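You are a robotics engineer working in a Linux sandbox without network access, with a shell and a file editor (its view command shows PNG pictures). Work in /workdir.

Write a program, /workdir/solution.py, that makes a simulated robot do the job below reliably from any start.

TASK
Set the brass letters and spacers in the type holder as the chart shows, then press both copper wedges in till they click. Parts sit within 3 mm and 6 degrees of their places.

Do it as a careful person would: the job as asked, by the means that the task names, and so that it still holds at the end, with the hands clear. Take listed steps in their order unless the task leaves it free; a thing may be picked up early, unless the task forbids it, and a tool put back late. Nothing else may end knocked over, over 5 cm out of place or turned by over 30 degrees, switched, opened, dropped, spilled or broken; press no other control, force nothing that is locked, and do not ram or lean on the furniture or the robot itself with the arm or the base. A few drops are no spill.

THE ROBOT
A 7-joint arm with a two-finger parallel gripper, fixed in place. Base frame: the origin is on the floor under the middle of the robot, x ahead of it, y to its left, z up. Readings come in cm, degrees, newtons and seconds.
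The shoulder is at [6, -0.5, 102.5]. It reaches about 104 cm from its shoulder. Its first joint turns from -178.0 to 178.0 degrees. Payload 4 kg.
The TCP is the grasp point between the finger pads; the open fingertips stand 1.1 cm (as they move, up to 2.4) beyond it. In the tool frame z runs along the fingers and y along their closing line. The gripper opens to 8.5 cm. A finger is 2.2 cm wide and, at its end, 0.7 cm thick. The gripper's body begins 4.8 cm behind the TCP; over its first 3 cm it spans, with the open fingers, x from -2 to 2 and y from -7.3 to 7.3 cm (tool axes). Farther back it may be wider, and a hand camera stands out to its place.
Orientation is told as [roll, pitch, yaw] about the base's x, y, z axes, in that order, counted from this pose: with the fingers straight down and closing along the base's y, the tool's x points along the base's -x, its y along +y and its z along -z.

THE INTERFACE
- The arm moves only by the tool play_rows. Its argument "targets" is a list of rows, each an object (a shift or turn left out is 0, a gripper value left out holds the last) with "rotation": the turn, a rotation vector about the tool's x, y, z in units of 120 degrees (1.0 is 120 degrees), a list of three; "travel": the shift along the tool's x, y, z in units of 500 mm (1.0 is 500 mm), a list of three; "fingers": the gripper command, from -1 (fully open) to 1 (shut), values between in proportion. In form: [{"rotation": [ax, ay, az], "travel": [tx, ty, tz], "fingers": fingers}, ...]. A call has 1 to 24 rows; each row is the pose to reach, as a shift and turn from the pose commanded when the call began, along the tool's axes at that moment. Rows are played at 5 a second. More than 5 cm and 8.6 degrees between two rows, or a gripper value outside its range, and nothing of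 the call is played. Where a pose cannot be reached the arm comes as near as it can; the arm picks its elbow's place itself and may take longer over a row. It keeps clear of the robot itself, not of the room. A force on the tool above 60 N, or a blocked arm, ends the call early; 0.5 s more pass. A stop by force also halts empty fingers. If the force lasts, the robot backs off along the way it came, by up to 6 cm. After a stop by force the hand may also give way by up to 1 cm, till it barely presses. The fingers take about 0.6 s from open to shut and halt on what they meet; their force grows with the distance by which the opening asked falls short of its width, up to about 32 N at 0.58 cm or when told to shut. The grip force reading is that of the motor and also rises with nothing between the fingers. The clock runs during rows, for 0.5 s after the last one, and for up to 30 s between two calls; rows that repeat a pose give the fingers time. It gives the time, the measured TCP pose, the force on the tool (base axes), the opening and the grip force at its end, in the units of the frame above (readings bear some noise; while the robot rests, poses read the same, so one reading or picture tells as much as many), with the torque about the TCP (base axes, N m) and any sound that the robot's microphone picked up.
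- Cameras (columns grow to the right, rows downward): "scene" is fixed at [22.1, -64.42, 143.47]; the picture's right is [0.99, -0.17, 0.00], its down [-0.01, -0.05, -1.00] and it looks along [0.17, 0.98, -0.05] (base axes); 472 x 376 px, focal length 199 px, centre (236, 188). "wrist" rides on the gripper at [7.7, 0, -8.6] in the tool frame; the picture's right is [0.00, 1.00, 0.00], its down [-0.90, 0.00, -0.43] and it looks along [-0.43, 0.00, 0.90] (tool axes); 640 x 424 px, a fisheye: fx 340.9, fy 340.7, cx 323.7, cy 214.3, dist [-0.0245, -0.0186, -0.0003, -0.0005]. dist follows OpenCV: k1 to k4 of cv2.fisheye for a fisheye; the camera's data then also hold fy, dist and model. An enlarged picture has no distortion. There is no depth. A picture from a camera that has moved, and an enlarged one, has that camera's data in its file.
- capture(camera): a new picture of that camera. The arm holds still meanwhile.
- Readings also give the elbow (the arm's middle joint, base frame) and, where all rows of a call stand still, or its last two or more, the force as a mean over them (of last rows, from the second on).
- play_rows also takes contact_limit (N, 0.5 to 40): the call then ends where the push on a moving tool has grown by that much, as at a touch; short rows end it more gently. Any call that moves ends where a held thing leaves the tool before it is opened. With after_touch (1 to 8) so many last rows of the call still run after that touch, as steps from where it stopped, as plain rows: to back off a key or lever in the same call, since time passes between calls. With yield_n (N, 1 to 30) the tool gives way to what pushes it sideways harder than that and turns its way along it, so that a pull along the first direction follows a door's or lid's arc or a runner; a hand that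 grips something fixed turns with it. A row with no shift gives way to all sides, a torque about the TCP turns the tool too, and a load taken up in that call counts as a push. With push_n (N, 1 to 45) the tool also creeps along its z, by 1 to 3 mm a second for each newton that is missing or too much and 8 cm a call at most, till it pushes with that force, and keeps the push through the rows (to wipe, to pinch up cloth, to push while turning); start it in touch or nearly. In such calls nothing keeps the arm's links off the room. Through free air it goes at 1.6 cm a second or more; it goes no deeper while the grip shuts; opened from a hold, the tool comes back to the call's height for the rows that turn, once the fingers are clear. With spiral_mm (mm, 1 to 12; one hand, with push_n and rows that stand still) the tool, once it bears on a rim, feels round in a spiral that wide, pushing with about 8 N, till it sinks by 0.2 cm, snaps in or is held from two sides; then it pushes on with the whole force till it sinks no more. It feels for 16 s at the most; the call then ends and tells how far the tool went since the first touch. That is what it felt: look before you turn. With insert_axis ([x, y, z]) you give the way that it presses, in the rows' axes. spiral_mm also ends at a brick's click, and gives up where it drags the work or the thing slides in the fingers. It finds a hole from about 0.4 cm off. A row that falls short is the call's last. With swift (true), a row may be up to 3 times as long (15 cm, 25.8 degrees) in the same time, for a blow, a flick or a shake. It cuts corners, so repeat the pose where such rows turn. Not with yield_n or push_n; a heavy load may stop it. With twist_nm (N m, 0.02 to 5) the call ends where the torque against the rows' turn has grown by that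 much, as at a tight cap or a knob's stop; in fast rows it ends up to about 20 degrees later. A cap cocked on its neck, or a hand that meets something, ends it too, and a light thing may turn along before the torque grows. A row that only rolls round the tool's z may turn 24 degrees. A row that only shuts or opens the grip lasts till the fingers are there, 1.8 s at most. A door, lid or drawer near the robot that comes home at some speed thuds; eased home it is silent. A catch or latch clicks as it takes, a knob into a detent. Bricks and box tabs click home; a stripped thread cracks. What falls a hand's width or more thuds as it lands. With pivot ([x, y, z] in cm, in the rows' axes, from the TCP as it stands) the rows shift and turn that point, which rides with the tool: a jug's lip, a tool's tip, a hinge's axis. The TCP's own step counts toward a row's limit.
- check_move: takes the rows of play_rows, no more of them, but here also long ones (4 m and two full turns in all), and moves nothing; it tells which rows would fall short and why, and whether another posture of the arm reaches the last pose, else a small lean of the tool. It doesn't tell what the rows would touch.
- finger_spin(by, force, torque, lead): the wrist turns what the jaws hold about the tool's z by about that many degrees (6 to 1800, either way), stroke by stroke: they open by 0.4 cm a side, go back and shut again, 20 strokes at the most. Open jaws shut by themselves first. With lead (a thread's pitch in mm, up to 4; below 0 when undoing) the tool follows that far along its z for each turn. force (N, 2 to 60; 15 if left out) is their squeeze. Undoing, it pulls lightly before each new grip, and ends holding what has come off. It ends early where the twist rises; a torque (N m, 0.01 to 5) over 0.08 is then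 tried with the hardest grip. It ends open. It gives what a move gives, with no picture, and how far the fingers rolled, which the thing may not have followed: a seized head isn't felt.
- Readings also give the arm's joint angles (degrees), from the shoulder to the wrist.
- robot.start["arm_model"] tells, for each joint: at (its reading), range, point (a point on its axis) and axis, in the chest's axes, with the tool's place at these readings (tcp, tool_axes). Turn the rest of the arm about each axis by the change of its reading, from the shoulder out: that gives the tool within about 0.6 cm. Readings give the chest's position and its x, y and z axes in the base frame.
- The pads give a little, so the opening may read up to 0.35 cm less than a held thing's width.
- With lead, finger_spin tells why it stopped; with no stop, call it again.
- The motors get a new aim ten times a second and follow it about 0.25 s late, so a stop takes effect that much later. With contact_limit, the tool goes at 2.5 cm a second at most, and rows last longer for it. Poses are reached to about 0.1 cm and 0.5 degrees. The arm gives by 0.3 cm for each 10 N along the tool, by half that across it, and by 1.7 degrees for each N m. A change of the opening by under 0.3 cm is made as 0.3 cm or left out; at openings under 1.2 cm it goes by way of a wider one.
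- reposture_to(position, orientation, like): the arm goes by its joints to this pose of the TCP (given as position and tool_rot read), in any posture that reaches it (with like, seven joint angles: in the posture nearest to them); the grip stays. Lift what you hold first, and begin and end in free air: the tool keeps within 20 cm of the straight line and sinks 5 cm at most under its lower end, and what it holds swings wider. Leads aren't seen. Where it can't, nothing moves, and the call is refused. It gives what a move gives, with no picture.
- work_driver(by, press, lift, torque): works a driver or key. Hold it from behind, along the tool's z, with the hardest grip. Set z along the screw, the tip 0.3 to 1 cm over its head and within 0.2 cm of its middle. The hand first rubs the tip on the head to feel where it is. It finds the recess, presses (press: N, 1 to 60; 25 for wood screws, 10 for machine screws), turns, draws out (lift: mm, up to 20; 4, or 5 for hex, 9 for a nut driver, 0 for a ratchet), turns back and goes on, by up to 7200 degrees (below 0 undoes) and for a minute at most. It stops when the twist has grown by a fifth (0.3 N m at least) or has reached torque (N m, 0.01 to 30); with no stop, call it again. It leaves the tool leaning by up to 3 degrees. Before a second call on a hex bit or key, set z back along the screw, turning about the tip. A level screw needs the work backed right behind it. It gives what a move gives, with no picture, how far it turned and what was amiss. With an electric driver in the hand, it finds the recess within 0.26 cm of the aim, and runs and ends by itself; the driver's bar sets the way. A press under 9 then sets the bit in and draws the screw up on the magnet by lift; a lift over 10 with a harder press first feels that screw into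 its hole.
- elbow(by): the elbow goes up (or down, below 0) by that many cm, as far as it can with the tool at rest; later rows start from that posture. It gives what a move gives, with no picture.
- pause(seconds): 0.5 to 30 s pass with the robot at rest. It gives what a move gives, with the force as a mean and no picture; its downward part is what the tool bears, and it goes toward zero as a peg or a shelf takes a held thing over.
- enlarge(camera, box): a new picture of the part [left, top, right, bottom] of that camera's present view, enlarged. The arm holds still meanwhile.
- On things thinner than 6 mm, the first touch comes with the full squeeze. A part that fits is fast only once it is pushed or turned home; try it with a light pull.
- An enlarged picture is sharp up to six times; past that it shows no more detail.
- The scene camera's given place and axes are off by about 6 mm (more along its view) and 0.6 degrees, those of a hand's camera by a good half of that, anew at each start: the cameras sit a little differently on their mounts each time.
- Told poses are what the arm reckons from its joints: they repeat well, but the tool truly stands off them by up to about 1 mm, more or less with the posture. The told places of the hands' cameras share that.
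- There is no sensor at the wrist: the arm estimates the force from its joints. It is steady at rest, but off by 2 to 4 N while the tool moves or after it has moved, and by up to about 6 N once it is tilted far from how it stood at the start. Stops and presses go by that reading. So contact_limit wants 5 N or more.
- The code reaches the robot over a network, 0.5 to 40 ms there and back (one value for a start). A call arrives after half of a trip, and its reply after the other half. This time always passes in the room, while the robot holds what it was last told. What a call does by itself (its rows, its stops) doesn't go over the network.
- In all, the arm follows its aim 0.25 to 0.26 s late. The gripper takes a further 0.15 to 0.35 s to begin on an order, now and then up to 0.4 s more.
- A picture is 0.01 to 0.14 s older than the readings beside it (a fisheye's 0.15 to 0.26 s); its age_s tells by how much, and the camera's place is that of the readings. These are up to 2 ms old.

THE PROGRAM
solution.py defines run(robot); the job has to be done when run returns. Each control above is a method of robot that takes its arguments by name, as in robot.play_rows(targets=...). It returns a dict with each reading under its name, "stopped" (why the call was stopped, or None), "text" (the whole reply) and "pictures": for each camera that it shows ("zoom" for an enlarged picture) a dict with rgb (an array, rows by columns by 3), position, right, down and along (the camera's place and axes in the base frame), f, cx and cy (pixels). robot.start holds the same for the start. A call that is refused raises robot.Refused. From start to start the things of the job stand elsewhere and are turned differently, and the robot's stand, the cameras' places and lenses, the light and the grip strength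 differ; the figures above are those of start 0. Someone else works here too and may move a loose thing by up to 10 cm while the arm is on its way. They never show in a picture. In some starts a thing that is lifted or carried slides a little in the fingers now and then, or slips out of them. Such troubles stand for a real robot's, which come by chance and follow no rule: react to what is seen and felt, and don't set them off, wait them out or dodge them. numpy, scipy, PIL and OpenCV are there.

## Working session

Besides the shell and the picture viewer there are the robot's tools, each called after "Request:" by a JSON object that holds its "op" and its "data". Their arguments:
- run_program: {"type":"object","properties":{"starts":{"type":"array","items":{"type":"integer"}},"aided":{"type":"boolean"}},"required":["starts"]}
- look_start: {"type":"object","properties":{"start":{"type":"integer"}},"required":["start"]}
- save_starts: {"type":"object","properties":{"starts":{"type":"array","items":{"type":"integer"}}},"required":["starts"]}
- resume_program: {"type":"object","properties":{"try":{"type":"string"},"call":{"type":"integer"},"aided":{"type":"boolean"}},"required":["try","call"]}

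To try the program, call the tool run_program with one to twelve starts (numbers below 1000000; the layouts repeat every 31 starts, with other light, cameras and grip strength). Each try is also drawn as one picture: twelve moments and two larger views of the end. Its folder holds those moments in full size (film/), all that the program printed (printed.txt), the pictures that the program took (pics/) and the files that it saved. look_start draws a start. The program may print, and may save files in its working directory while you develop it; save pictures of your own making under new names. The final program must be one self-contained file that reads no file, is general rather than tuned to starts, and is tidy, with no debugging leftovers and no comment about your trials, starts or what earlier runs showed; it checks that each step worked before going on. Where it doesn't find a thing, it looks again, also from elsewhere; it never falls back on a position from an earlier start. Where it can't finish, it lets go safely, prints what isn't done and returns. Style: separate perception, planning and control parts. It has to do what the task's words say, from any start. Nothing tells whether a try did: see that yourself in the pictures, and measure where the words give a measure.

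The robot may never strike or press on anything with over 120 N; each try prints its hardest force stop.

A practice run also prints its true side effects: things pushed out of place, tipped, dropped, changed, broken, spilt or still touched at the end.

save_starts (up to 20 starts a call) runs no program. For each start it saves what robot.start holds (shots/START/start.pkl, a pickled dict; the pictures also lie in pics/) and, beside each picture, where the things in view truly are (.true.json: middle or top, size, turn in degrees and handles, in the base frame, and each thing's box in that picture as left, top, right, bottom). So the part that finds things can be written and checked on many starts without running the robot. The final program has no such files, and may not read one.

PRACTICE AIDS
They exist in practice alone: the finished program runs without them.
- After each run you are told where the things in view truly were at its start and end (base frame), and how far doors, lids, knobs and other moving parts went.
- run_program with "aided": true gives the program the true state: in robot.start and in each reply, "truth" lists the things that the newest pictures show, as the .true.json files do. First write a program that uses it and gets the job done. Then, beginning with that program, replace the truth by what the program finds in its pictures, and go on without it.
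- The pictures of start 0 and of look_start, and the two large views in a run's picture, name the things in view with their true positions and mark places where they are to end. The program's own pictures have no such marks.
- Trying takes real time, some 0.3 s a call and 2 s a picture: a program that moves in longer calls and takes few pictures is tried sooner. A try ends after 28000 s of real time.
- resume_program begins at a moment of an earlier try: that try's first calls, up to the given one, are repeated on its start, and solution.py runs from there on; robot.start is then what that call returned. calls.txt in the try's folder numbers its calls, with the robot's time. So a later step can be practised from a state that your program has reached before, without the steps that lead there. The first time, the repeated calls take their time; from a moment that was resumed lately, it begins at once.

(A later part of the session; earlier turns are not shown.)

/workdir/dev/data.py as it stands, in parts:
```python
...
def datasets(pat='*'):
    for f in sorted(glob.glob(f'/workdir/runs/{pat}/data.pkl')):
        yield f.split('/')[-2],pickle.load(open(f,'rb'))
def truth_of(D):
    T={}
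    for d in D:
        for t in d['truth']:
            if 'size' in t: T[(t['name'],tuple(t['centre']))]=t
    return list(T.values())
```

View /workdir/tmp/m.png

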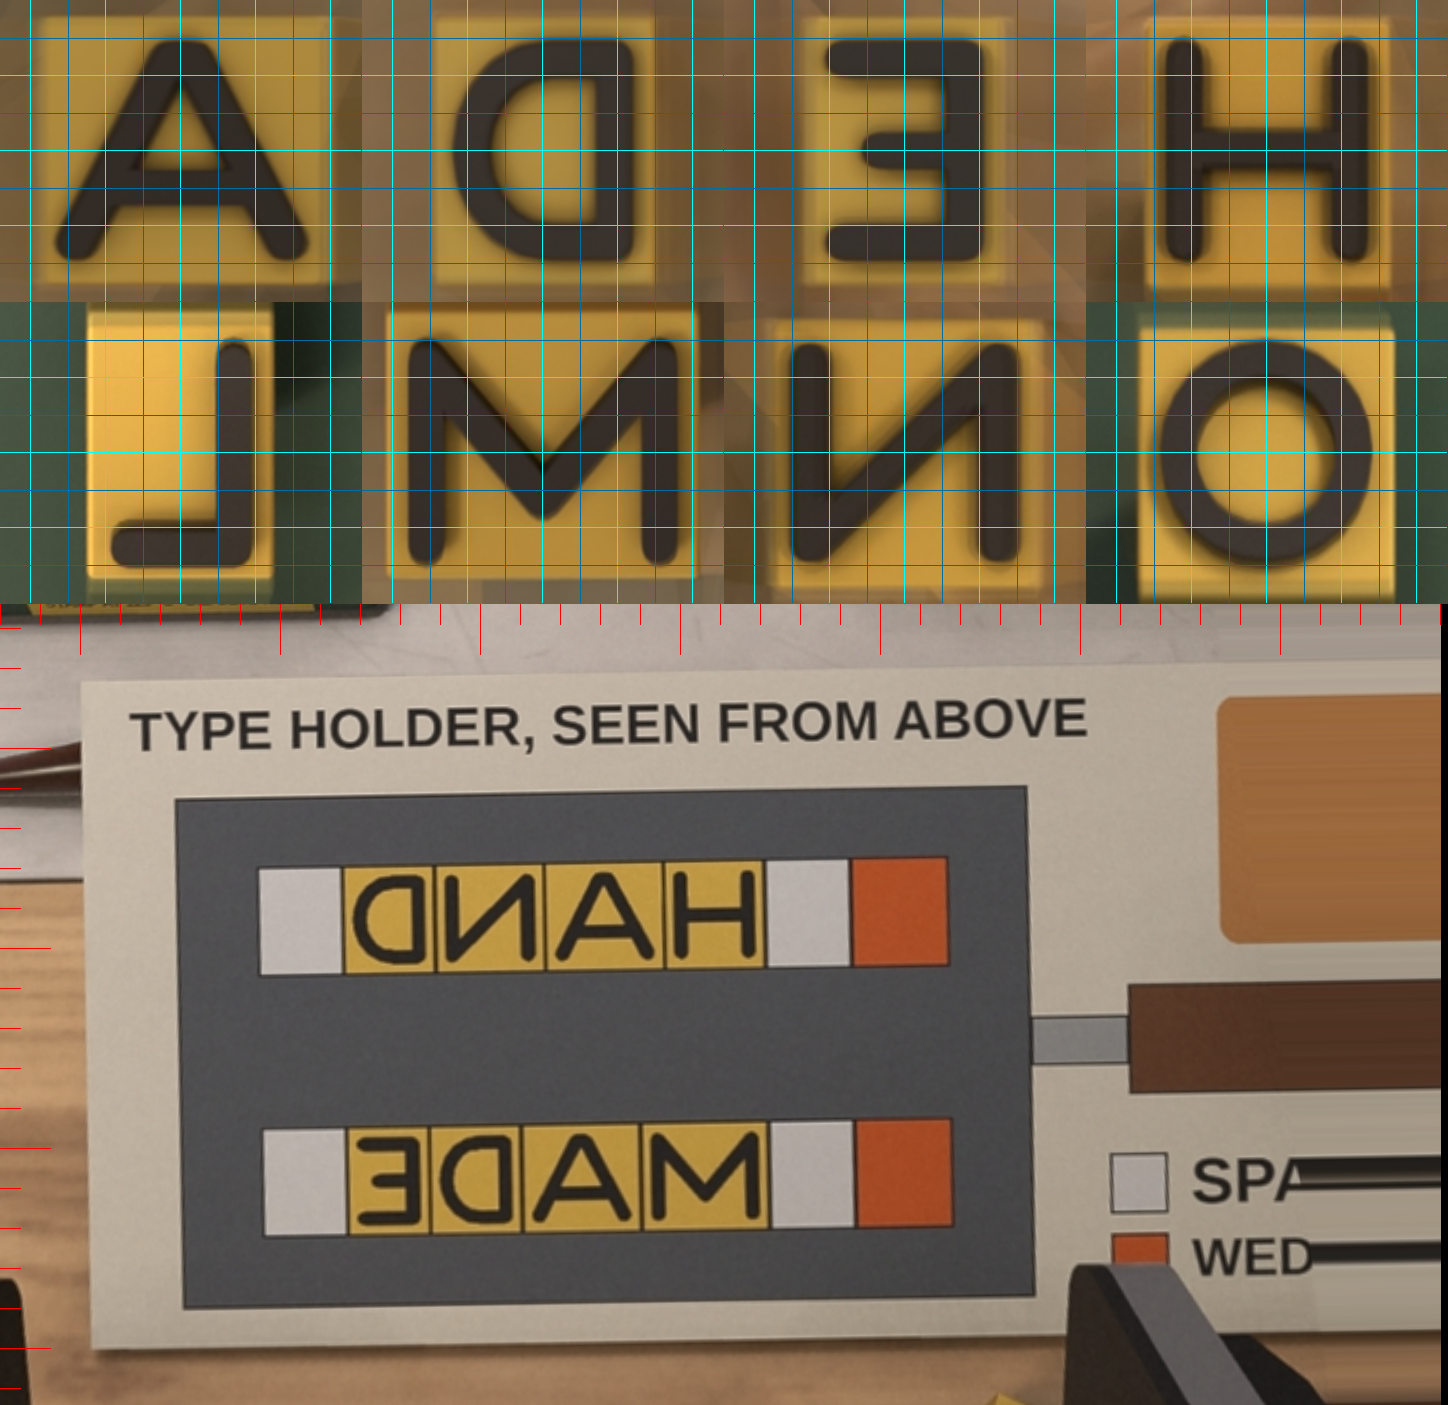

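```bash
cd /workdir && ls -la . src dev && cat src/a_model.py
```

```text
.:
total 44
drwxr-xr-x  9 agent agent 4096 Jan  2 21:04 .
drwxr-xr-x 22 root  root  4096 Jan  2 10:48 ..
drwxr-xr-x  2 agent agent 4096 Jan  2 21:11 dev
drwxr-xr-x  2 agent agent 4096 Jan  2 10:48 pics
drwxr-xr-x 21 agent agent 4096 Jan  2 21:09 runs
drwxr-xr-x 14 agent agent 4096 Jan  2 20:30 shots
-rw-r--r--  1 agent agent 5771 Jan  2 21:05 solution.py
drwxr-xr-x  2 agent agent 4096 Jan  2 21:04 src
drwxr-xr-x  3 agent agent 4096 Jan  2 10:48 start0
drwxr-xr-x  2 agent agent 4096 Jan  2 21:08 tmp

dev:
total 40
drwxr-xr-x 2 agent agent 4096 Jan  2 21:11 .
drwxr-xr-x 9 agent agent 4096 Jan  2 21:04 ..
-rw-r--r-- 1 agent agent 2197 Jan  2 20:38 base0.py
-rw-r--r-- 1 agent agent 3504 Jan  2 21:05 base1.py
-rw-r--r-- 1 agent agent 2267 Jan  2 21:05 collect.py
-rw-r--r-- 1 agent agent  409 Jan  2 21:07 data.py
-rw-r--r-- 1 agent agent 2158 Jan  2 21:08 dims.py
-rw-r--r-- 1 agent agent 3362 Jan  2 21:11 dims2.py
-rw-r--r-- 1 agent agent  613 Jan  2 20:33 mont.py
-rw-r--r-- 1 agent agent 1112 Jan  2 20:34 util.py

src:
total 28
drwxr-xr-x 2 agent agent  4096 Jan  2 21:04 .
drwxr-xr-x 9 agent agent  4096 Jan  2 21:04 ..
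-rw-r--r-- 1 agent agent  5432 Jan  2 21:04 a_model.py
-rw-r--r-- 1 agent agent 10582 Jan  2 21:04 b_view.py
"""Sets brass type, spacers and wedges in a type holder as its chart shows.

Lengths are in cm, angles in degrees, forces in N, all in the base frame unless a name says otherwise.
The file has five parts: models, perception, planning, control and the job itself.
"""
import itertools
from dataclasses import dataclass
from functools import cached_property, lru_cache

import cv2
import numpy as np
from scipy.optimize import least_squares
from scipy.spatial import ConvexHull
from scipy.spatial.transform import Rotation

# ======================================================================================
# Models: geometry of the things and of the hand
# ======================================================================================

EX, EY, UP = np.eye(3)


def turn(axis, degrees):
    """Rotation matrix about a unit axis."""
    return Rotation.from_rotvec(np.asarray(axis, float) * np.radians(degrees)).as_matrix()


def wrap(degrees, period=360.0):
    return (degrees + period / 2) % period - period / 2


def heading(vector):
    return float(np.degrees(np.arctan2(vector[1], vector[0])))


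def angle_between(a, b):
    return float(np.degrees(np.arccos(np.clip(a @ b / np.linalg.norm(a) / np.linalg.norm(b), -1, 1))))


def level_distance(a, b):
    return float(np.hypot(a[0] - b[0], a[1] - b[1]))


def grid(xs, ys=(0.0,), zs=(0.0,)):
    return np.array(list(itertools.product(xs, ys, zs)), float)


def span(half, step):
    count = int(round(half / step))
    return np.arange(-count, count + 1) * step


@dataclass(frozen=True, eq=False)
class Pose:
    p: np.ndarray
    R: np.ndarray

    def __call__(self, points):
        return np.asarray(points, float) @ self.R.T + self.p

    def __matmul__(self, other):
        return Pose(self(other.p), self.R @ other.R)

    def local(self, points):
        return (np.asarray(points, float) - self.p) @ self.R

    def inverse(self):
        return Pose(-self.p @ self.R, self.R.T)

    def shifted(self, by):
        return Pose(self.p + by, self.R)

    def nudged(self, step):
        """Shifted by step[:3] and turned about its own origin by step[3:] (radians)."""
        return Pose(self.p + step[:3], Rotation.from_rotvec(step[3:]).as_matrix() @ self.R)

    @property
    def yaw(self):
        return heading(self.R[:, 0])

    @staticmethod
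    def level(p, yaw):
        return Pose(np.array(p, float), turn(UP, yaw))


@dataclass(frozen=True, eq=False)
class Box:
    pose: Pose
    half: np.ndarray

    @staticmethod
    def between(low, high, frame):
        low, high = np.array(low, float), np.array(high, float)
        return Box(Pose(frame((low + high) / 2), frame.R), np.abs(high - low) / 2)

    def corners(self):
        return self.pose(grid((-1, 1), (-1, 1), (-1, 1)) * self.half)

    def distance(self, points):
        """Signed distance of points to the box."""
        out = np.abs(self.pose.local(points)) - self.half
        return np.linalg.norm(np.maximum(out, 0), axis=-1) + np.minimum(out.max(axis=-1), 0)

    def hides(self, eye, points):
        """Which points lie behind or in the box, seen from the eye."""
        start = self.pose.local(eye)
        way = self.pose.local(points) - start
        way = np.where(np.abs(way) < 1e-9, 1e-9, way)
        near, far = (-self.half - start) / way, (self.half - start) / way
        enter, leave = np.minimum(near, far).max(axis=-1), np.maximum(near, far).min(axis=-1)
        return (enter < leave) & (enter < 1) & (leave > 0)


class Outline:
    """Straight edges of a thing, cut into short pieces that can be sought in a picture."""

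    def __init__(self, edges, piece):
        """edges: (start, end, normal of one face, normal of the other face)."""
        rows = []
        for start, end, one, other in edges:
            length = np.linalg.norm(end - start)
            count = max(1, int(round(length / piece)))
            for at in (np.arange(count) + 0.5) / count:
                rows.append((start + (end - start) * at, (end - start) / count / 2, one, other))
        self.middle, self.reach, self.one, self.other = (np.array(column, float) for column in zip(*rows))
        self.sharp = np.sum(self.one * self.other, axis=1) < 0.3

    def seen(self, eye):
        """The pieces that show as edges from a point given in the thing's frame."""
        sight = eye - self.middle
        one, other = np.sum(sight * self.one, axis=1) > 0, np.sum(sight * self.other, axis=1) > 0
        return (one != other) | (one & other & self.sharp)

    @staticmethod
    def of_solid(corners, piece):
        hull = ConvexHull(corners)
        edges = []
        for face, neighbours in enumerate(hull.neighbors):
            for other in neighbours[neighbours > face]:
                normals = hull.equations[[face, other], :3]
                if normals[0] @ normals[1] < 0.9999:
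                    edges.append((*corners[np.intersect1d(hull.simplices[face], hull.simplices[other])], *normals))
        return Outline(edges, piece)

    @staticmethod
    def of_rectangles(rectangles, piece):
        """rectangles: (left, bottom, right, top) in the plane z = 0."""
        edges = []
        for left, bottom, right, top in rectangles:
            ring = np.array([(left, bottom, 0), (right, bottom, 0), (right, top, 0), (left, top, 0)], float)
            edges += [(ring[k - 1], ring[k], UP, -EX * 0) for k in range(4)]
        return Outline(edges, piece)
```

```bash
cd /workdir && cat src/b_view.py
```

```text
# ======================================================================================
# Perception
# ======================================================================================


class View:
    """A picture with its camera. The camera's axes are right, down and along."""

    def __init__(self, rgb, camera, f, centre, dist=None, screens=()):
        self.rgb, self.camera, self.dist = rgb, camera, dist
        self.f, self.centre = np.array(f, float), np.array(centre, float)
        self.screens = list(screens)

    @staticmethod
    def of_picture(picture, screens=()):
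        axes = np.array([picture["right"], picture["down"], picture["along"]], float).T
        camera = Pose(np.array(picture["position"], float), Rotation.from_matrix(axes).as_matrix())
        dist = picture["dist"] if picture.get("model") == "fisheye" else None
        f = (picture["f"], picture.get("fy", picture["f"]))
        centre = (picture["cx"] - PIXEL_MIDDLE, picture["cy"] - PIXEL_MIDDLE)
        return View(np.asarray(picture["rgb"], np.float32), camera, f, centre, dist, screens)

    def remounted(self, tool, error):
        """The same picture, with the camera moved on the tool by the mount's error."""
        step = np.concatenate([tool.R @ error[:3], tool.R @ error[3:]])
        return View(self.rgb, self.camera.nudged(step), self.f, self.centre, self.dist, self.screens)

    def _bend(self, angle):
        return angle * (1 + sum(k * angle ** (2 * n + 2) for n, k in enumerate(self.dist)))

    def project(self, points):
        q = self.camera.local(points)
        if self.dist is None:
            return q[..., :2] / np.maximum(q[..., 2:], 1e-3) * self.f + self.centre
        radius = np.linalg.norm(q[..., :2], axis=-1, keepdims=True) + 1e-9
        angle = np.minimum(np.arctan2(radius, q[..., 2:]), 1.35)
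        return q[..., :2] / radius * self._bend(angle) * self.f + self.centre

    def rays(self, pixels):
        q = (np.asarray(pixels, float) - self.centre) / self.f
        if self.dist is not None:
            radius = np.linalg.norm(q, axis=-1, keepdims=True) + 1e-9
            angles = np.linspace(0, 1.35, 200)
            q = q / radius * np.tan(np.interp(radius, self._bend(angles), angles))
        return np.concatenate([q, np.ones_like(q[..., :1])], axis=-1) @ self.camera.R.T

    def on_level(self, pixels, height):
        rays = self.rays(pixels)
        return self.camera.p + rays * (height - self.camera.p[2]) / np.minimum(rays[..., 2:], -1e-3)

    def scale(self, point):
        """Pixels for each cm at a point."""
        return self.f[0] / np.linalg.norm(point - self.camera.p)

    def shows(self, points, hidden_by=(), margin=2):
        pixels = self.project(points)
        inside = np.all((pixels > margin) & (pixels < np.array(self.rgb.shape[1::-1]) - 1 - margin), axis=-1)
        if self.dist is not None:
            inside &= np.linalg.norm((pixels - self.centre) / self.f, axis=-1) < FISHEYE_FIELD
        for box in [*self.screens, *hidden_by]:
            inside &= ~box.hides(self.camera.p, points)
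        return inside

    def sample(self, points, image=None):
        """The picture's values at a two-dimensional array of points."""
        pixels = self.project(points).astype(np.float32)
        image = self.rgb if image is None else image
        return cv2.remap(image, pixels, None, cv2.INTER_LINEAR, borderMode=cv2.BORDER_REPLICATE)

    def smoothed_to(self, point, scale):
        excess = self.scale(point) / scale
        return cv2.GaussianBlur(self.rgb, (0, 0), 0.45 * excess) if excess > 1.3 else self.rgb

    def rectify(self, frame, half, scale):
        """The frame's x-y plane as a picture (rows run along y), with the plane's points."""
        xs, ys = np.meshgrid(span(half[0], 1 / scale), span(half[1], 1 / scale))
        points = frame(np.stack([xs, ys, 0 * xs], axis=-1))
        return self.sample(points, self.smoothed_to(frame.p, scale)), points

    def crop(self, point, half, scale):
        """A view without distortion that is centred on a point, at so many pixels for each cm."""
        along = (point - self.camera.p) / np.linalg.norm(point - self.camera.p)
        right = np.cross(self.camera.R[:, 1], along)
        right /= np.linalg.norm(right)
        axes = np.array([right, np.cross(along, right), along]).T
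        rgb, points = self.rectify(Pose(point, axes), (half, half), scale)
        f, middle = scale * np.linalg.norm(point - self.camera.p), (len(rgb) - 1) / 2
        return View(rgb, Pose(self.camera.p, axes), (f, f), (middle, middle), None, self.screens)

    @cached_property
    def tones(self):
        """Log brightness and two boosted log colour ratios: steps in them mark edges."""
        red, green, blue = cv2.split(np.log(cv2.GaussianBlur(self.rgb, (0, 0), 0.9) + 12))
        return cv2.merge([(red + green + blue) / 3, 2.0 * (red - green), 1.2 * (green - blue)])

    @cached_property
    def edge_maps(self):
        """How much of an edge each pixel holds, for each of EDGE_BINS directions of its normal."""
        across = cv2.Sobel(self.tones, cv2.CV_32F, 1, 0, scale=1 / 8)
        down = cv2.Sobel(self.tones, cv2.CV_32F, 0, 1, scale=1 / 8)
        xx, yy, xy = (np.sum(a * b, axis=-1) for a, b in ((across, across), (down, down), (across, down)))
        size = np.sqrt(xx + yy)
        direction = 0.5 * np.arctan2(2 * xy, xx - yy)
        amount = size / (size + 0.04)
        return np.array([amount * np.cos(direction - k * np.pi / EDGE_BINS) ** 8 for k in range(EDGE_BINS)])


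PIXEL_MIDDLE = 0.5
FISHEYE_FIELD = 0.97
EDGE_BINS = 16


def edge_pieces(view, outline, pose, hidden_by=()):
    """The outline's pieces in view: middles in the thing's frame, pixels, half spans and normals."""
    seen = outline.seen(pose.local(view.camera.p))
    middle, reach = outline.middle[seen], outline.reach[seen]
    pixels = view.project(pose(middle))
    spans = view.project(pose(middle + reach)) - pixels
    length = np.linalg.norm(spans, axis=1)
    keep = view.shows(pose(middle), hidden_by) & (length > 0.2 * np.linalg.norm(reach, axis=1) * view.scale(pose.p))
    normals = spans[:, ::-1] * (1, -1) / (length[:, None] + 1e-9)
    return middle[keep], pixels[keep], spans[keep], normals[keep]


def search_outline(view, outline, poses, shifts, hidden_by=()):
    """Tries each pose with each shift; gives (score, pose) with the best shift of each pose."""
    found = []
    for pose in poses:
        middle, _, spans, normals = edge_pieces(view, outline, pose, hidden_by)
        if len(middle) < 4:
            continue
        bins = np.round(np.arctan2(normals[:, 1], normals[:, 0]) / np.pi * EDGE_BINS).astype(int) % EDGE_BINS
        pixels = np.round(view.project(pose(middle)[None] + shifts[:, None])).astype(int)
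        pixels = np.clip(pixels, 0, np.array(view.rgb.shape[1::-1]) - 1)
        weights = np.linalg.norm(spans, axis=1)
        scores = view.edge_maps[bins[None], pixels[..., 1], pixels[..., 0]] @ weights / weights.sum()
        best = int(np.argmax(scores))
        found.append((float(scores[best]), pose.shifted(shifts[best])))
    return sorted(found, key=lambda entry: -entry[0])


@dataclass
class EdgeMatches:
    """Points of an outline, where the picture has their edges, and how much each counts."""
    points: np.ndarray
    pixels: np.ndarray
    normals: np.ndarray
    lengths: np.ndarray
    strengths: np.ndarray

    @property
    def weights(self):
        return self.strengths / (self.strengths + 0.015) * self.lengths / self.lengths.max()

    def misses(self, view, pose):
        return np.sum((view.project(pose(self.points)) - self.pixels) * self.normals, axis=1)


def match_edges(view, outline, pose, reach, hidden_by=()):
    """Seeks each piece's edge up to so many pixels to both sides of it."""
    middle, pixels, spans, normals = edge_pieces(view, outline, pose, hidden_by)
    if len(middle) < 4:
        return None
    steps = span(np.ceil(reach) + 2, 1.0)
    taps = np.linspace(-0.75, 0.75, 5)
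    at = pixels[:, None, None] + spans[:, None, None] * taps[:, None, None] + normals[:, None, None] * steps[:, None]
    values = cv2.remap(view.tones, at.reshape(-1, len(steps), 2).astype(np.float32), None, cv2.INTER_LINEAR,
                       borderMode=cv2.BORDER_REPLICATE).reshape(len(middle), len(taps), len(steps), 3).mean(axis=1)
    slope = np.linalg.norm(values[:, 2:] - values[:, :-2], axis=-1) / 2
    before, here, after = slope[:, :-2], slope[:, 1:-1], slope[:, 2:]
    offsets = steps[2:-2]
    merit = np.sqrt(here) * ((here >= before) & (here > after)) * np.exp(-(offsets / reach) ** 2)
    rows, best = np.arange(len(middle)), np.argmax(merit, axis=1)
    before, here, after = before[rows, best], here[rows, best], after[rows, best]
    shift = offsets[best] + np.clip((after - before) / (2 * (2 * here - before - after) + 1e-9), -0.5, 0.5)
    return EdgeMatches(middle, pixels + normals * shift[:, None], normals, np.linalg.norm(spans, axis=1),
                       here * (merit[rows, best] > 0))


def fit_outline(view, outline, pose, freedom, reach, hidden_by=(), axes=np.eye(3), tolerance=0.03):
    """Moves an outline onto the picture's edges.

    freedom: how far the pose may be off, as three shifts and three turns along the given axes.
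    Gives the pose and the share of the outline that lies on edges, within the tolerance.
    """
    scale = view.scale(pose.p)
    basis = np.kron(np.eye(2), axes) * np.concatenate([freedom[:3], np.radians(freedom[3:])])
    tolerance = max(tolerance * scale, 0.9)
    amounts, fitted = np.zeros(6), pose
    for width in np.geomspace(max(reach * scale, 2.5 * tolerance), 2.5 * tolerance, 4):
        matches = match_edges(view, outline, fitted, width, hidden_by)
        if matches is None:
            return pose, 0.0
        slopes = np.array([matches.misses(view, pose.nudged(basis @ (amounts + 1e-3 * unit))) for unit in np.eye(6)])
        slopes = (slopes - matches.misses(view, fitted)).T / 1e-3
        for softness in (0.6, 0.35, 0.2):
            misses = matches.misses(view, fitted)
            weights = matches.weights / (1 + (misses / (softness * width)) ** 2) ** 2 / tolerance ** 2
            weighted = slopes.T * weights
            amounts = amounts - np.linalg.solve(weighted @ slopes + np.eye(6), weighted @ misses + amounts)
            fitted = pose.nudged(basis @ amounts)
    agreement = np.exp(-(matches.misses(view, fitted) / (1.5 * tolerance)) ** 2)
    return fitted, float(matches.weights @ agreement / (matches.lengths.sum() / matches.lengths.max()))
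```

```bash
cd /workdir && cat dev/base1.py dev/collect.py dev/data.py dev/dims.py
```

```text
import numpy as np, pickle, json
from scipy.spatial.transform import Rotation as Rot
R0=np.diag([-1.,1,-1])
def rpy(r,p,y): return Rot.from_euler('xyz',[r,p,y],degrees=True).as_matrix()@R0
def ori(yaw,tilt=0.):
    return Rot.from_euler('z',yaw,degrees=True).as_matrix()@R0@Rot.from_euler('y',tilt,degrees=True).as_matrix()
def wrap(a): return (a+180)%360-180
SH=np.array([6,0,102.5])
def posture(p,R):
    z=R[:,2]; w=p-30.95*z-SH; d=np.linalg.norm(w); a,b=42.07,31.43
    e=w/d; up=np.array([0,0,1.])-e*e[2]; up/=np.linalg.norm(up)
    dd=min(d,a+b-1e-3); x=(a*a-b*b+dd*dd)/(2*dd); el=e*x+up*np.sqrt(max(a*a-x*x,0)); f=e*dd-el; f/=np.linalg.norm(f)
    return d,np.degrees(np.arccos(f@z)),np.degrees(np.arctan2(f@R[:,1],f@R[:,0]))
class Arm:
    def __init__(s,robot):
        s.r=robot; s.last=robot.start; s.sync(); s.g=-1
    def sync(s):
        s.p=np.array(s.last['position'],float); s.R=rpy(*s.last['tool_rot'])
    def play(s,poses,**kw):
        rows=[]
        for p,R,g in poses:
            rows.append(dict(travel=(s.R.T@(p-s.p)/50).tolist(),rotation=(Rot.from_matrix(s.R.T@R).as_rotvec(degrees=True)/120).tolist(),fingers=float(g)))
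        s.last=r=s.r.play_rows(targets=rows,**kw)
        s.g=poses[-1][2]
        extra=[l for l in r['text'].split('\n') if l.split(':')[0] not in ('time','position','tool_rot','force','ft_torque','width','finger_force','joint angles','elbow','chest position','chest axes',"joints allow a turn about the tool's z of")]
        if extra and 'mean force' not in extra[0]: print('  !',[e[:150] for e in extra])
        if 'out of reach' in r['text']: r['stopped']='short'
        if r['stopped']: s.sync()
        else: s.p,s.R=poses[-1][0].copy(),poses[-1][1].copy()
        return s.last
    def run(s,ps,**kw):
        for i in range(0,len(ps),24):
            r=s.play(ps[i:i+24],**kw)
            if r['stopped']: break
        return r
    def move(s,p=None,R=None,g=None,step=3.,astep=8.,hold=0,**kw):
        p=s.p.copy() if p is None else np.array(p,float); R=s.R if R is None else R; g=s.g if g is None else g
        rv=Rot.from_matrix(s.R.T@R).as_rotvec()
        n=int(max(1,np.ceil(np.linalg.norm(p-s.p)/step),np.ceil(np.degrees(np.linalg.norm(rv))/astep)))
        ps=[(s.p+(p-s.p)*k/n,s.R@Rot.from_rotvec(rv*k/n).as_matrix(),g) for k in range(1,n+1)]
        return s.run(ps+[ps[-1]]*hold,**kw)
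    def go(s,p,R,g=None):
        p=np.array(p,float); g=s.g if g is None else g
        swing=Rot.align_vectors([R[:,2]],[s.R[:,2]])[0]
        T=(swing.as_matrix()@s.R).T@R; tw=np.degrees(np.arctan2(T[1,0],T[0,0]))
        q=s.last['joint angles'][6]; q0=q+wrap(posture(s.p,s.R)[2]-q); want=q0-posture(p,R)[2]
        tw=want+wrap(tw-want); rv=swing.as_rotvec()
        n=int(max(1,np.ceil(np.linalg.norm(p-s.p)/3.5),np.ceil(np.hypot(np.degrees(np.linalg.norm(rv)),tw)/8.2)))
        return s.run([(s.p+(p-s.p)*k/n,Rot.from_rotvec(rv*k/n).as_matrix()@s.R@Rot.from_euler('z',tw*k/n,degrees=True).as_matrix(),g) for k in range(1,n+1)])
    def grip(s,w,hold=3): return s.move(g=1-w/8.5*2,hold=hold)
    def show(s,tag=''):
        r=s.last; print(tag,'t',r['time'],'pos',r['position'],'err',(np.array(r['position'])-s.p).round(2),'F',r['force'],'w',r['width'],r['finger_force'],'q467',[r['joint angles'][i] for i in (3,5,6)],np.round(posture(s.p,s.R)))
def uv(u,v,z): return np.array([(u+v)/2**.5,(v-u)/2**.5,z])
CAM=np.array([7.7,0,-8.6]); AL=np.array([-0.4322,0,0.9018])
def look(a,target,dist,R):
    a.go(np.array(target)-R@AL*dist-R@CAM,R)
import pickle
def run(robot):
    a=Arm(robot); D=[]
    def snap(tag,box=None):
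        a.move(hold=1)
        r=robot.capture(camera='wrist') if box is None else robot.enlarge(camera='wrist',box=[int(b) for b in box])
        p=list(r['pictures'].values())[0]
        D.append(dict(tag=tag,pic=dict(p),position=a.last['position'],tool_rot=a.last['tool_rot'],truth=r['truth'],width=a.last['width'])); note(r); return p
    T={}
    def note(r):
        for t in r['truth']:
            if 'size' in t: T[(t['name'],tuple(t['centre']))]=t
    def polar(az,r,z): return np.array([6+r*np.cos(np.radians(az)),r*np.sin(np.radians(az)),z])
    a.go(polar(50,42,116),ori(-130,45)); snap('overview')
    for u,v in [(32,54),(12,54),(-8,54),(-28,56),(-44,54)]:
        a.go(uv(u,v,112),ori(-135,28)); p=snap('survey')
        for t in D[-1]['truth']:
            if 'box' in t and t.get('size',[9])[0]<3 and abs((t['centre'][0]-t['centre'][1])/2**.5-u)<6:
                b=t['box']; x,y=(b[0]+b[2])/2,(b[1]+b[3])/2
                if 53<x<587 and 53<y<370: snap(('far',t['name'],t['centre']),[x-53,y-53,x+53,y+53])
    ch=[t for t in T.values() if t['name']=='setting chart']; h=[t for t in T.values() if t['name']=='type holder'][0]
    if ch:
        look(a,np.array(ch[0]['centre'])+uv(-8,0,0),36,ori(-135,50)); snap('chart',[184,75,464,355])
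    y=np.radians(h['yaw']); c=np.array(h['centre'])+[-4.25*np.cos(y),-4.25*np.sin(y),1]
    a.go([c[0]*.8,c[1]*.8,110],ori(-135))
    for yaw,tilt,d in [(-30,0,22),(-130,0,22),(-130,30,26),(-220,0,22),(-280,0,22)]:
        look(a,c,d,ori(yaw,tilt)); snap('holder',[164,55,484,375])
    things=sorted([t for t in T.values() if ('block' in t['name'] or 'spacer' in t['name'] or 'wedge' in t['name'])],key=lambda t:t['centre'][0]-t['centre'][1])
    for k,t in enumerate(things):
        c=np.array(t['centre']); d=c[:2]-[6,0]
        if k%2 and t['tilt']==0: continue
        az=np.degrees(np.arctan2(d[1],d[0])); far=np.linalg.norm(d)>62
        y=az-180+((t['yaw']-(az-180))+45)%90-45
        a.go([a.p[0]*.9,a.p[1]*.9,104],a.R)
        look(a,c,20,ori(y if not far else az-180,(25 if t['tilt'] else 0) if not far else 38))
        snap(('near',t['name'],t['centre']),[270,161,376,267])
    pickle.dump(D,open('data.pkl','wb'))
import pickle,glob,sys
sys.path.insert(0,'/workdir/dev')
from mont import mont
from PIL import Image
def datasets(pat='*'):
    for f in sorted(glob.glob(f'/workdir/runs/{pat}/data.pkl')):
        yield f.split('/')[-2],pickle.load(open(f,'rb'))
def truth_of(D):
    T={}
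    for d in D:
        for t in d['truth']:
            if 'size' in t: T[(t['name'],tuple(t['centre']))]=t
    return list(T.values())
import sys; sys.path.insert(0,'dev')
import numpy as np; np.set_printoptions(suppress=True)
from data import *
exec(open('src/a_model.py').read()+open('src/b_view.py').read())
R0=np.diag([-1.,1,-1])
def tool(d): return Pose(np.array(d['position']),Rotation.from_euler('xyz',d['tool_rot'],degrees=True).as_matrix()@R0)
def rects(d):
    L,W,l,w,p,l2,ox=d
    return [(-L/2,-W/2,L/2,W/2),(-l/2,p/2-w/2,l/2,p/2+w/2),(-l2/2+ox,-p/2-w/2,l2/2+ox,-p/2+w/2)]
errs={}
for name,D in datasets():
    h=[t for t in truth_of(D) if t['name']=='type holder'][0]
    H=Pose.level(h['centre'],h['yaw']); H=Pose(H([-4.25,0,1]),H.R)
    V=[View.of_picture(d['pic']) for d in D if d['tag']=='holder']; T=[tool(d) for d in D if d['tag']=='holder']
    d=np.array([14.1,8.4,11.5,1.9,4.35,11.5,0]); err=np.zeros(6)
    for it in range(3):
        O=Outline.of_rectangles(rects(d),0.66); M=[]; log=[]
        for v,t in zip(V,T):
            vv=v.remounted(t,err)
            s,p=search_outline(vv.crop(H.p,9,10),O,[Pose(H.p,turn(UP,a)@H.R) for a in (-1,0,1)],grid(span(1,.1),span(1,.1)))[0]
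            p,q=fit_outline(vv,O,p,np.array([1,1,1,.5,.5,3]),0.2); log.append((*(p.p-H.p).round(3).tolist(),round(p.yaw-H.yaw,2),round(q,2)))
            m=match_edges(vv,O,p,3); m.idx=[int(np.argmin(np.linalg.norm(O.middle-x,axis=1))) for x in m.points]; M.append(m)
        B=np.stack([(Outline.of_rectangles(rects(d+1e-6*e),0.66).middle-O.middle)/1e-6 for e in np.eye(7)],-1)
        def res(x):
            mid=O.middle+B@(x[10:]-d); Hh=Pose.level([x[6],x[7],90.5],x[9]); out=[]
            for v,t,m in zip(V,T,M):
                m.points=mid[m.idx]; out.append(m.misses(v.remounted(t,x[:6]),Hh)*np.sqrt(m.weights))
            return np.concatenate(out+[x[:3]/.4,x[3:6]/.01,np.repeat([(x[10]-13.99)/.003,(x[11]-8.39)/.003],30)])
        r=least_squares(res,np.r_[err,H.p,H.yaw,d],loss='soft_l1',f_scale=.5,x_scale='jac')
        err=r.x[:6]; H=Pose.level([*r.x[6:8],90.5],r.x[9]); d=r.x[10:]
    print(name,'err',err[:3].round(3),np.degrees(err[3:]).round(2),'dims',d.round(3),'rms',np.sqrt(np.mean(r.fun**2)).round(2))
    errs[name]=err
pickle.dump(errs,open('tmp/errs.pkl','wb'))
```

View /workdir/start0/pics/000_scene.png

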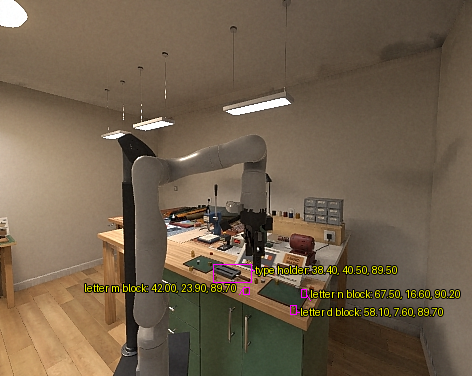

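```bash
cd /workdir && ls runs runs/010_start31 | head -60; cat dev/mont.py; python - <<'E'
import sys; sys.path.insert(0,'dev')
from data import *
import numpy as np
ims=[]
for name,D in datasets():
    for d in D:
        if d['tag']=='overview': ims.append(d['pic']['rgb'])
print(len(ims), ims[0].shape, ims[0].dtype)
rows=[np.hstack(ims[i:i+3]) for i in range(0,12,3)]
Image.fromarray(np.vstack(rows).astype(np.uint8)).save('tmp/ov.png')
print(D[0]['pic'].keys())
for t in truth_of(D): print(t)
E
```

```text
runs:
002_start1
003_start1
004_start1
005_start0
006_start0
007_start0
008_start1
009_start33
009_start34
009_start36
009_start38
010_start31
010_start32
010_start35
010_start37
010_start39
010_start40
010_start41
010_start42

runs/010_start31:
calls.txt
data.pkl
film
film.png
pics
printed.txt
solution.py
import sys, numpy as np
from PIL import Image
def mont(ims,cols):
    h=max(i.shape[0] for i in ims);w=max(i.shape[1] for i in ims)
    rows=(len(ims)+cols-1)//cols
    M=np.zeros((rows*h,cols*w,3),np.uint8)
    for k,i in enumerate(ims):
        M[k//cols*h:k//cols*h+i.shape[0],k%cols*w:k%cols*w+i.shape[1]]=i
    return M
if __name__=='__main__':
    out,cols,sc=sys.argv[1],int(sys.argv[2]),float(sys.argv[3])
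    ims=[Image.open(f).convert('RGB') for f in sys.argv[4:]]
    ims=[np.array(i.resize((int(i.width*sc),int(i.height*sc)),Image.LANCZOS)) for i in ims]
    Image.fromarray(mont(ims,cols)).save(out)
12 (424, 640, 3) uint8
dict_keys(['position', 'right', 'down', 'along', 'f', 'cx', 'cy', 'fy', 'dist', 'model', 'age_s', 'rgb'])
{'name': 'type holder', 'centre': [30.7, 49.4, 89.5], 'size': [22.6, 8.4, 2.0], 'yaw': -40.0, 'tilt': 0, 'foot_top_z': [88.5, 90.5]}
{'name': 'spacer', 'centre': [11.8, 67.0, 90.0], 'size': [1.4, 1.8, 2.0], 'yaw': -171.0, 'tilt': 0, 'foot_top_z': [89.0, 91.0]}
{'name': 'letter d block', 'centre': [-3.3, 76.5, 89.7], 'size': [1.5, 1.8, 2.3], 'yaw': -40.0, 'tilt': 0, 'foot_top_z': [88.5, 90.8]}
{'name': 'letter n block', 'centre': [43.3, 41.5, 89.7], 'size': [1.8, 1.8, 2.3], 'yaw': 34.0, 'tilt': 0, 'foot_top_z': [88.5, 90.8]}
{'name': 'letter a block', 'centre': [13.6, 60.7, 90.2], 'size': [2.0, 1.8, 2.3], 'yaw': -160.0, 'tilt': 0, 'foot_top_z': [89.0, 91.3]}
{'name': 'letter h block', 'centre': [29.4, 37.2, 89.7], 'size': [1.6, 1.8, 2.3], 'yaw': 8.0, 'tilt': 0, 'foot_top_z': [88.5, 90.8]}
{'name': 'spacer', 'centre': [18.7, 46.2, 89.5], 'size': [1.4, 1.8, 2.0], 'yaw': 90.0, 'tilt': 0, 'foot_top_z': [88.5, 90.5]}
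{'name': 'spacer', 'centre': [55.0, 28.2, 90.0], 'size': [1.4, 1.8, 2.0], 'yaw': -125.0, 'tilt': 0, 'foot_top_z': [89.0, 91.0]}
{'name': 'letter e block', 'centre': [18.5, 79.5, 89.7], 'size': [1.4, 1.8, 2.3], 'yaw': -139.0, 'tilt': 0, 'foot_top_z': [88.5, 90.8]}
{'name': 'letter d block', 'centre': [51.7, 31.0, 90.2], 'size': [1.5, 1.8, 2.3], 'yaw': 45.0, 'tilt': 0, 'foot_top_z': [89.0, 91.3]}
{'name': 'letter a block', 'centre': [16.1, 51.8, 89.7], 'size': [2.0, 1.8, 2.3], 'yaw': -17.0, 'tilt': 0, 'foot_top_z': [88.5, 90.8]}
{'name': 'letter m block', 'centre': [23.0, 74.4, 89.7], 'size': [2.1, 1.8, 2.3], 'yaw': -164.0, 'tilt': 0, 'foot_top_z': [88.5, 90.8]}
{'name': 'spacer', 'centre': [64.1, 31.2, 89.5], 'size': [1.4, 1.8, 2.0], 'yaw': -64.0, 'tilt': 0, 'foot_top_z': [88.5, 90.5]}
{'name': 'copper wedge', 'centre': [4.4, 69.5, 89.8], 'size': [1.6, 1.8, 2.0], 'yaw': -98.0, 'tilt': 90, 'foot_top_z': [89.0, 90.6]}
{'name': 'copper wedge', 'centre': [41.8, 30.3, 89.8], 'size': [1.6, 1.8, 2.0], 'yaw': 114.0, 'tilt': 90, 'foot_top_z': [89.0, 90.6]}
{'name': 'letter l block', 'centre': [48.3, 37.8, 90.2], 'size': [1.2, 1.8, 2.3], 'yaw': -49.0, 'tilt': 0, 'foot_top_z': [89.0, 91.3]}
{'name': 'type tray', 'centre': [48.9, 30.6, 88.9], 'size': [20.0, 16.0, 0.9], 'yaw': -45.0, 'tilt': 0, 'foot_top_z': [88.5, 89.4]}
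{'name': 'setting chart', 'centre': [49.1, 53.3, 94.1], 'size': [40.0, 13.2, 11.2], 'yaw': -45.0, 'tilt': 0, 'foot_top_z': [88.5, 99.7]}
{'name': 'letter o block', 'centre': [15.9, 63.9, 90.2], 'size': [1.7, 1.8, 2.3], 'yaw': 133.0, 'tilt': 0, 'foot_top_z': [89.0, 91.3]}
{'name': 'type tray', 'centre': [11.8, 67.7, 88.9], 'size': [20.0, 16.0, 0.9], 'yaw': -45.0, 'tilt': 0, 'foot_top_z': [88.5, 89.4]}
```

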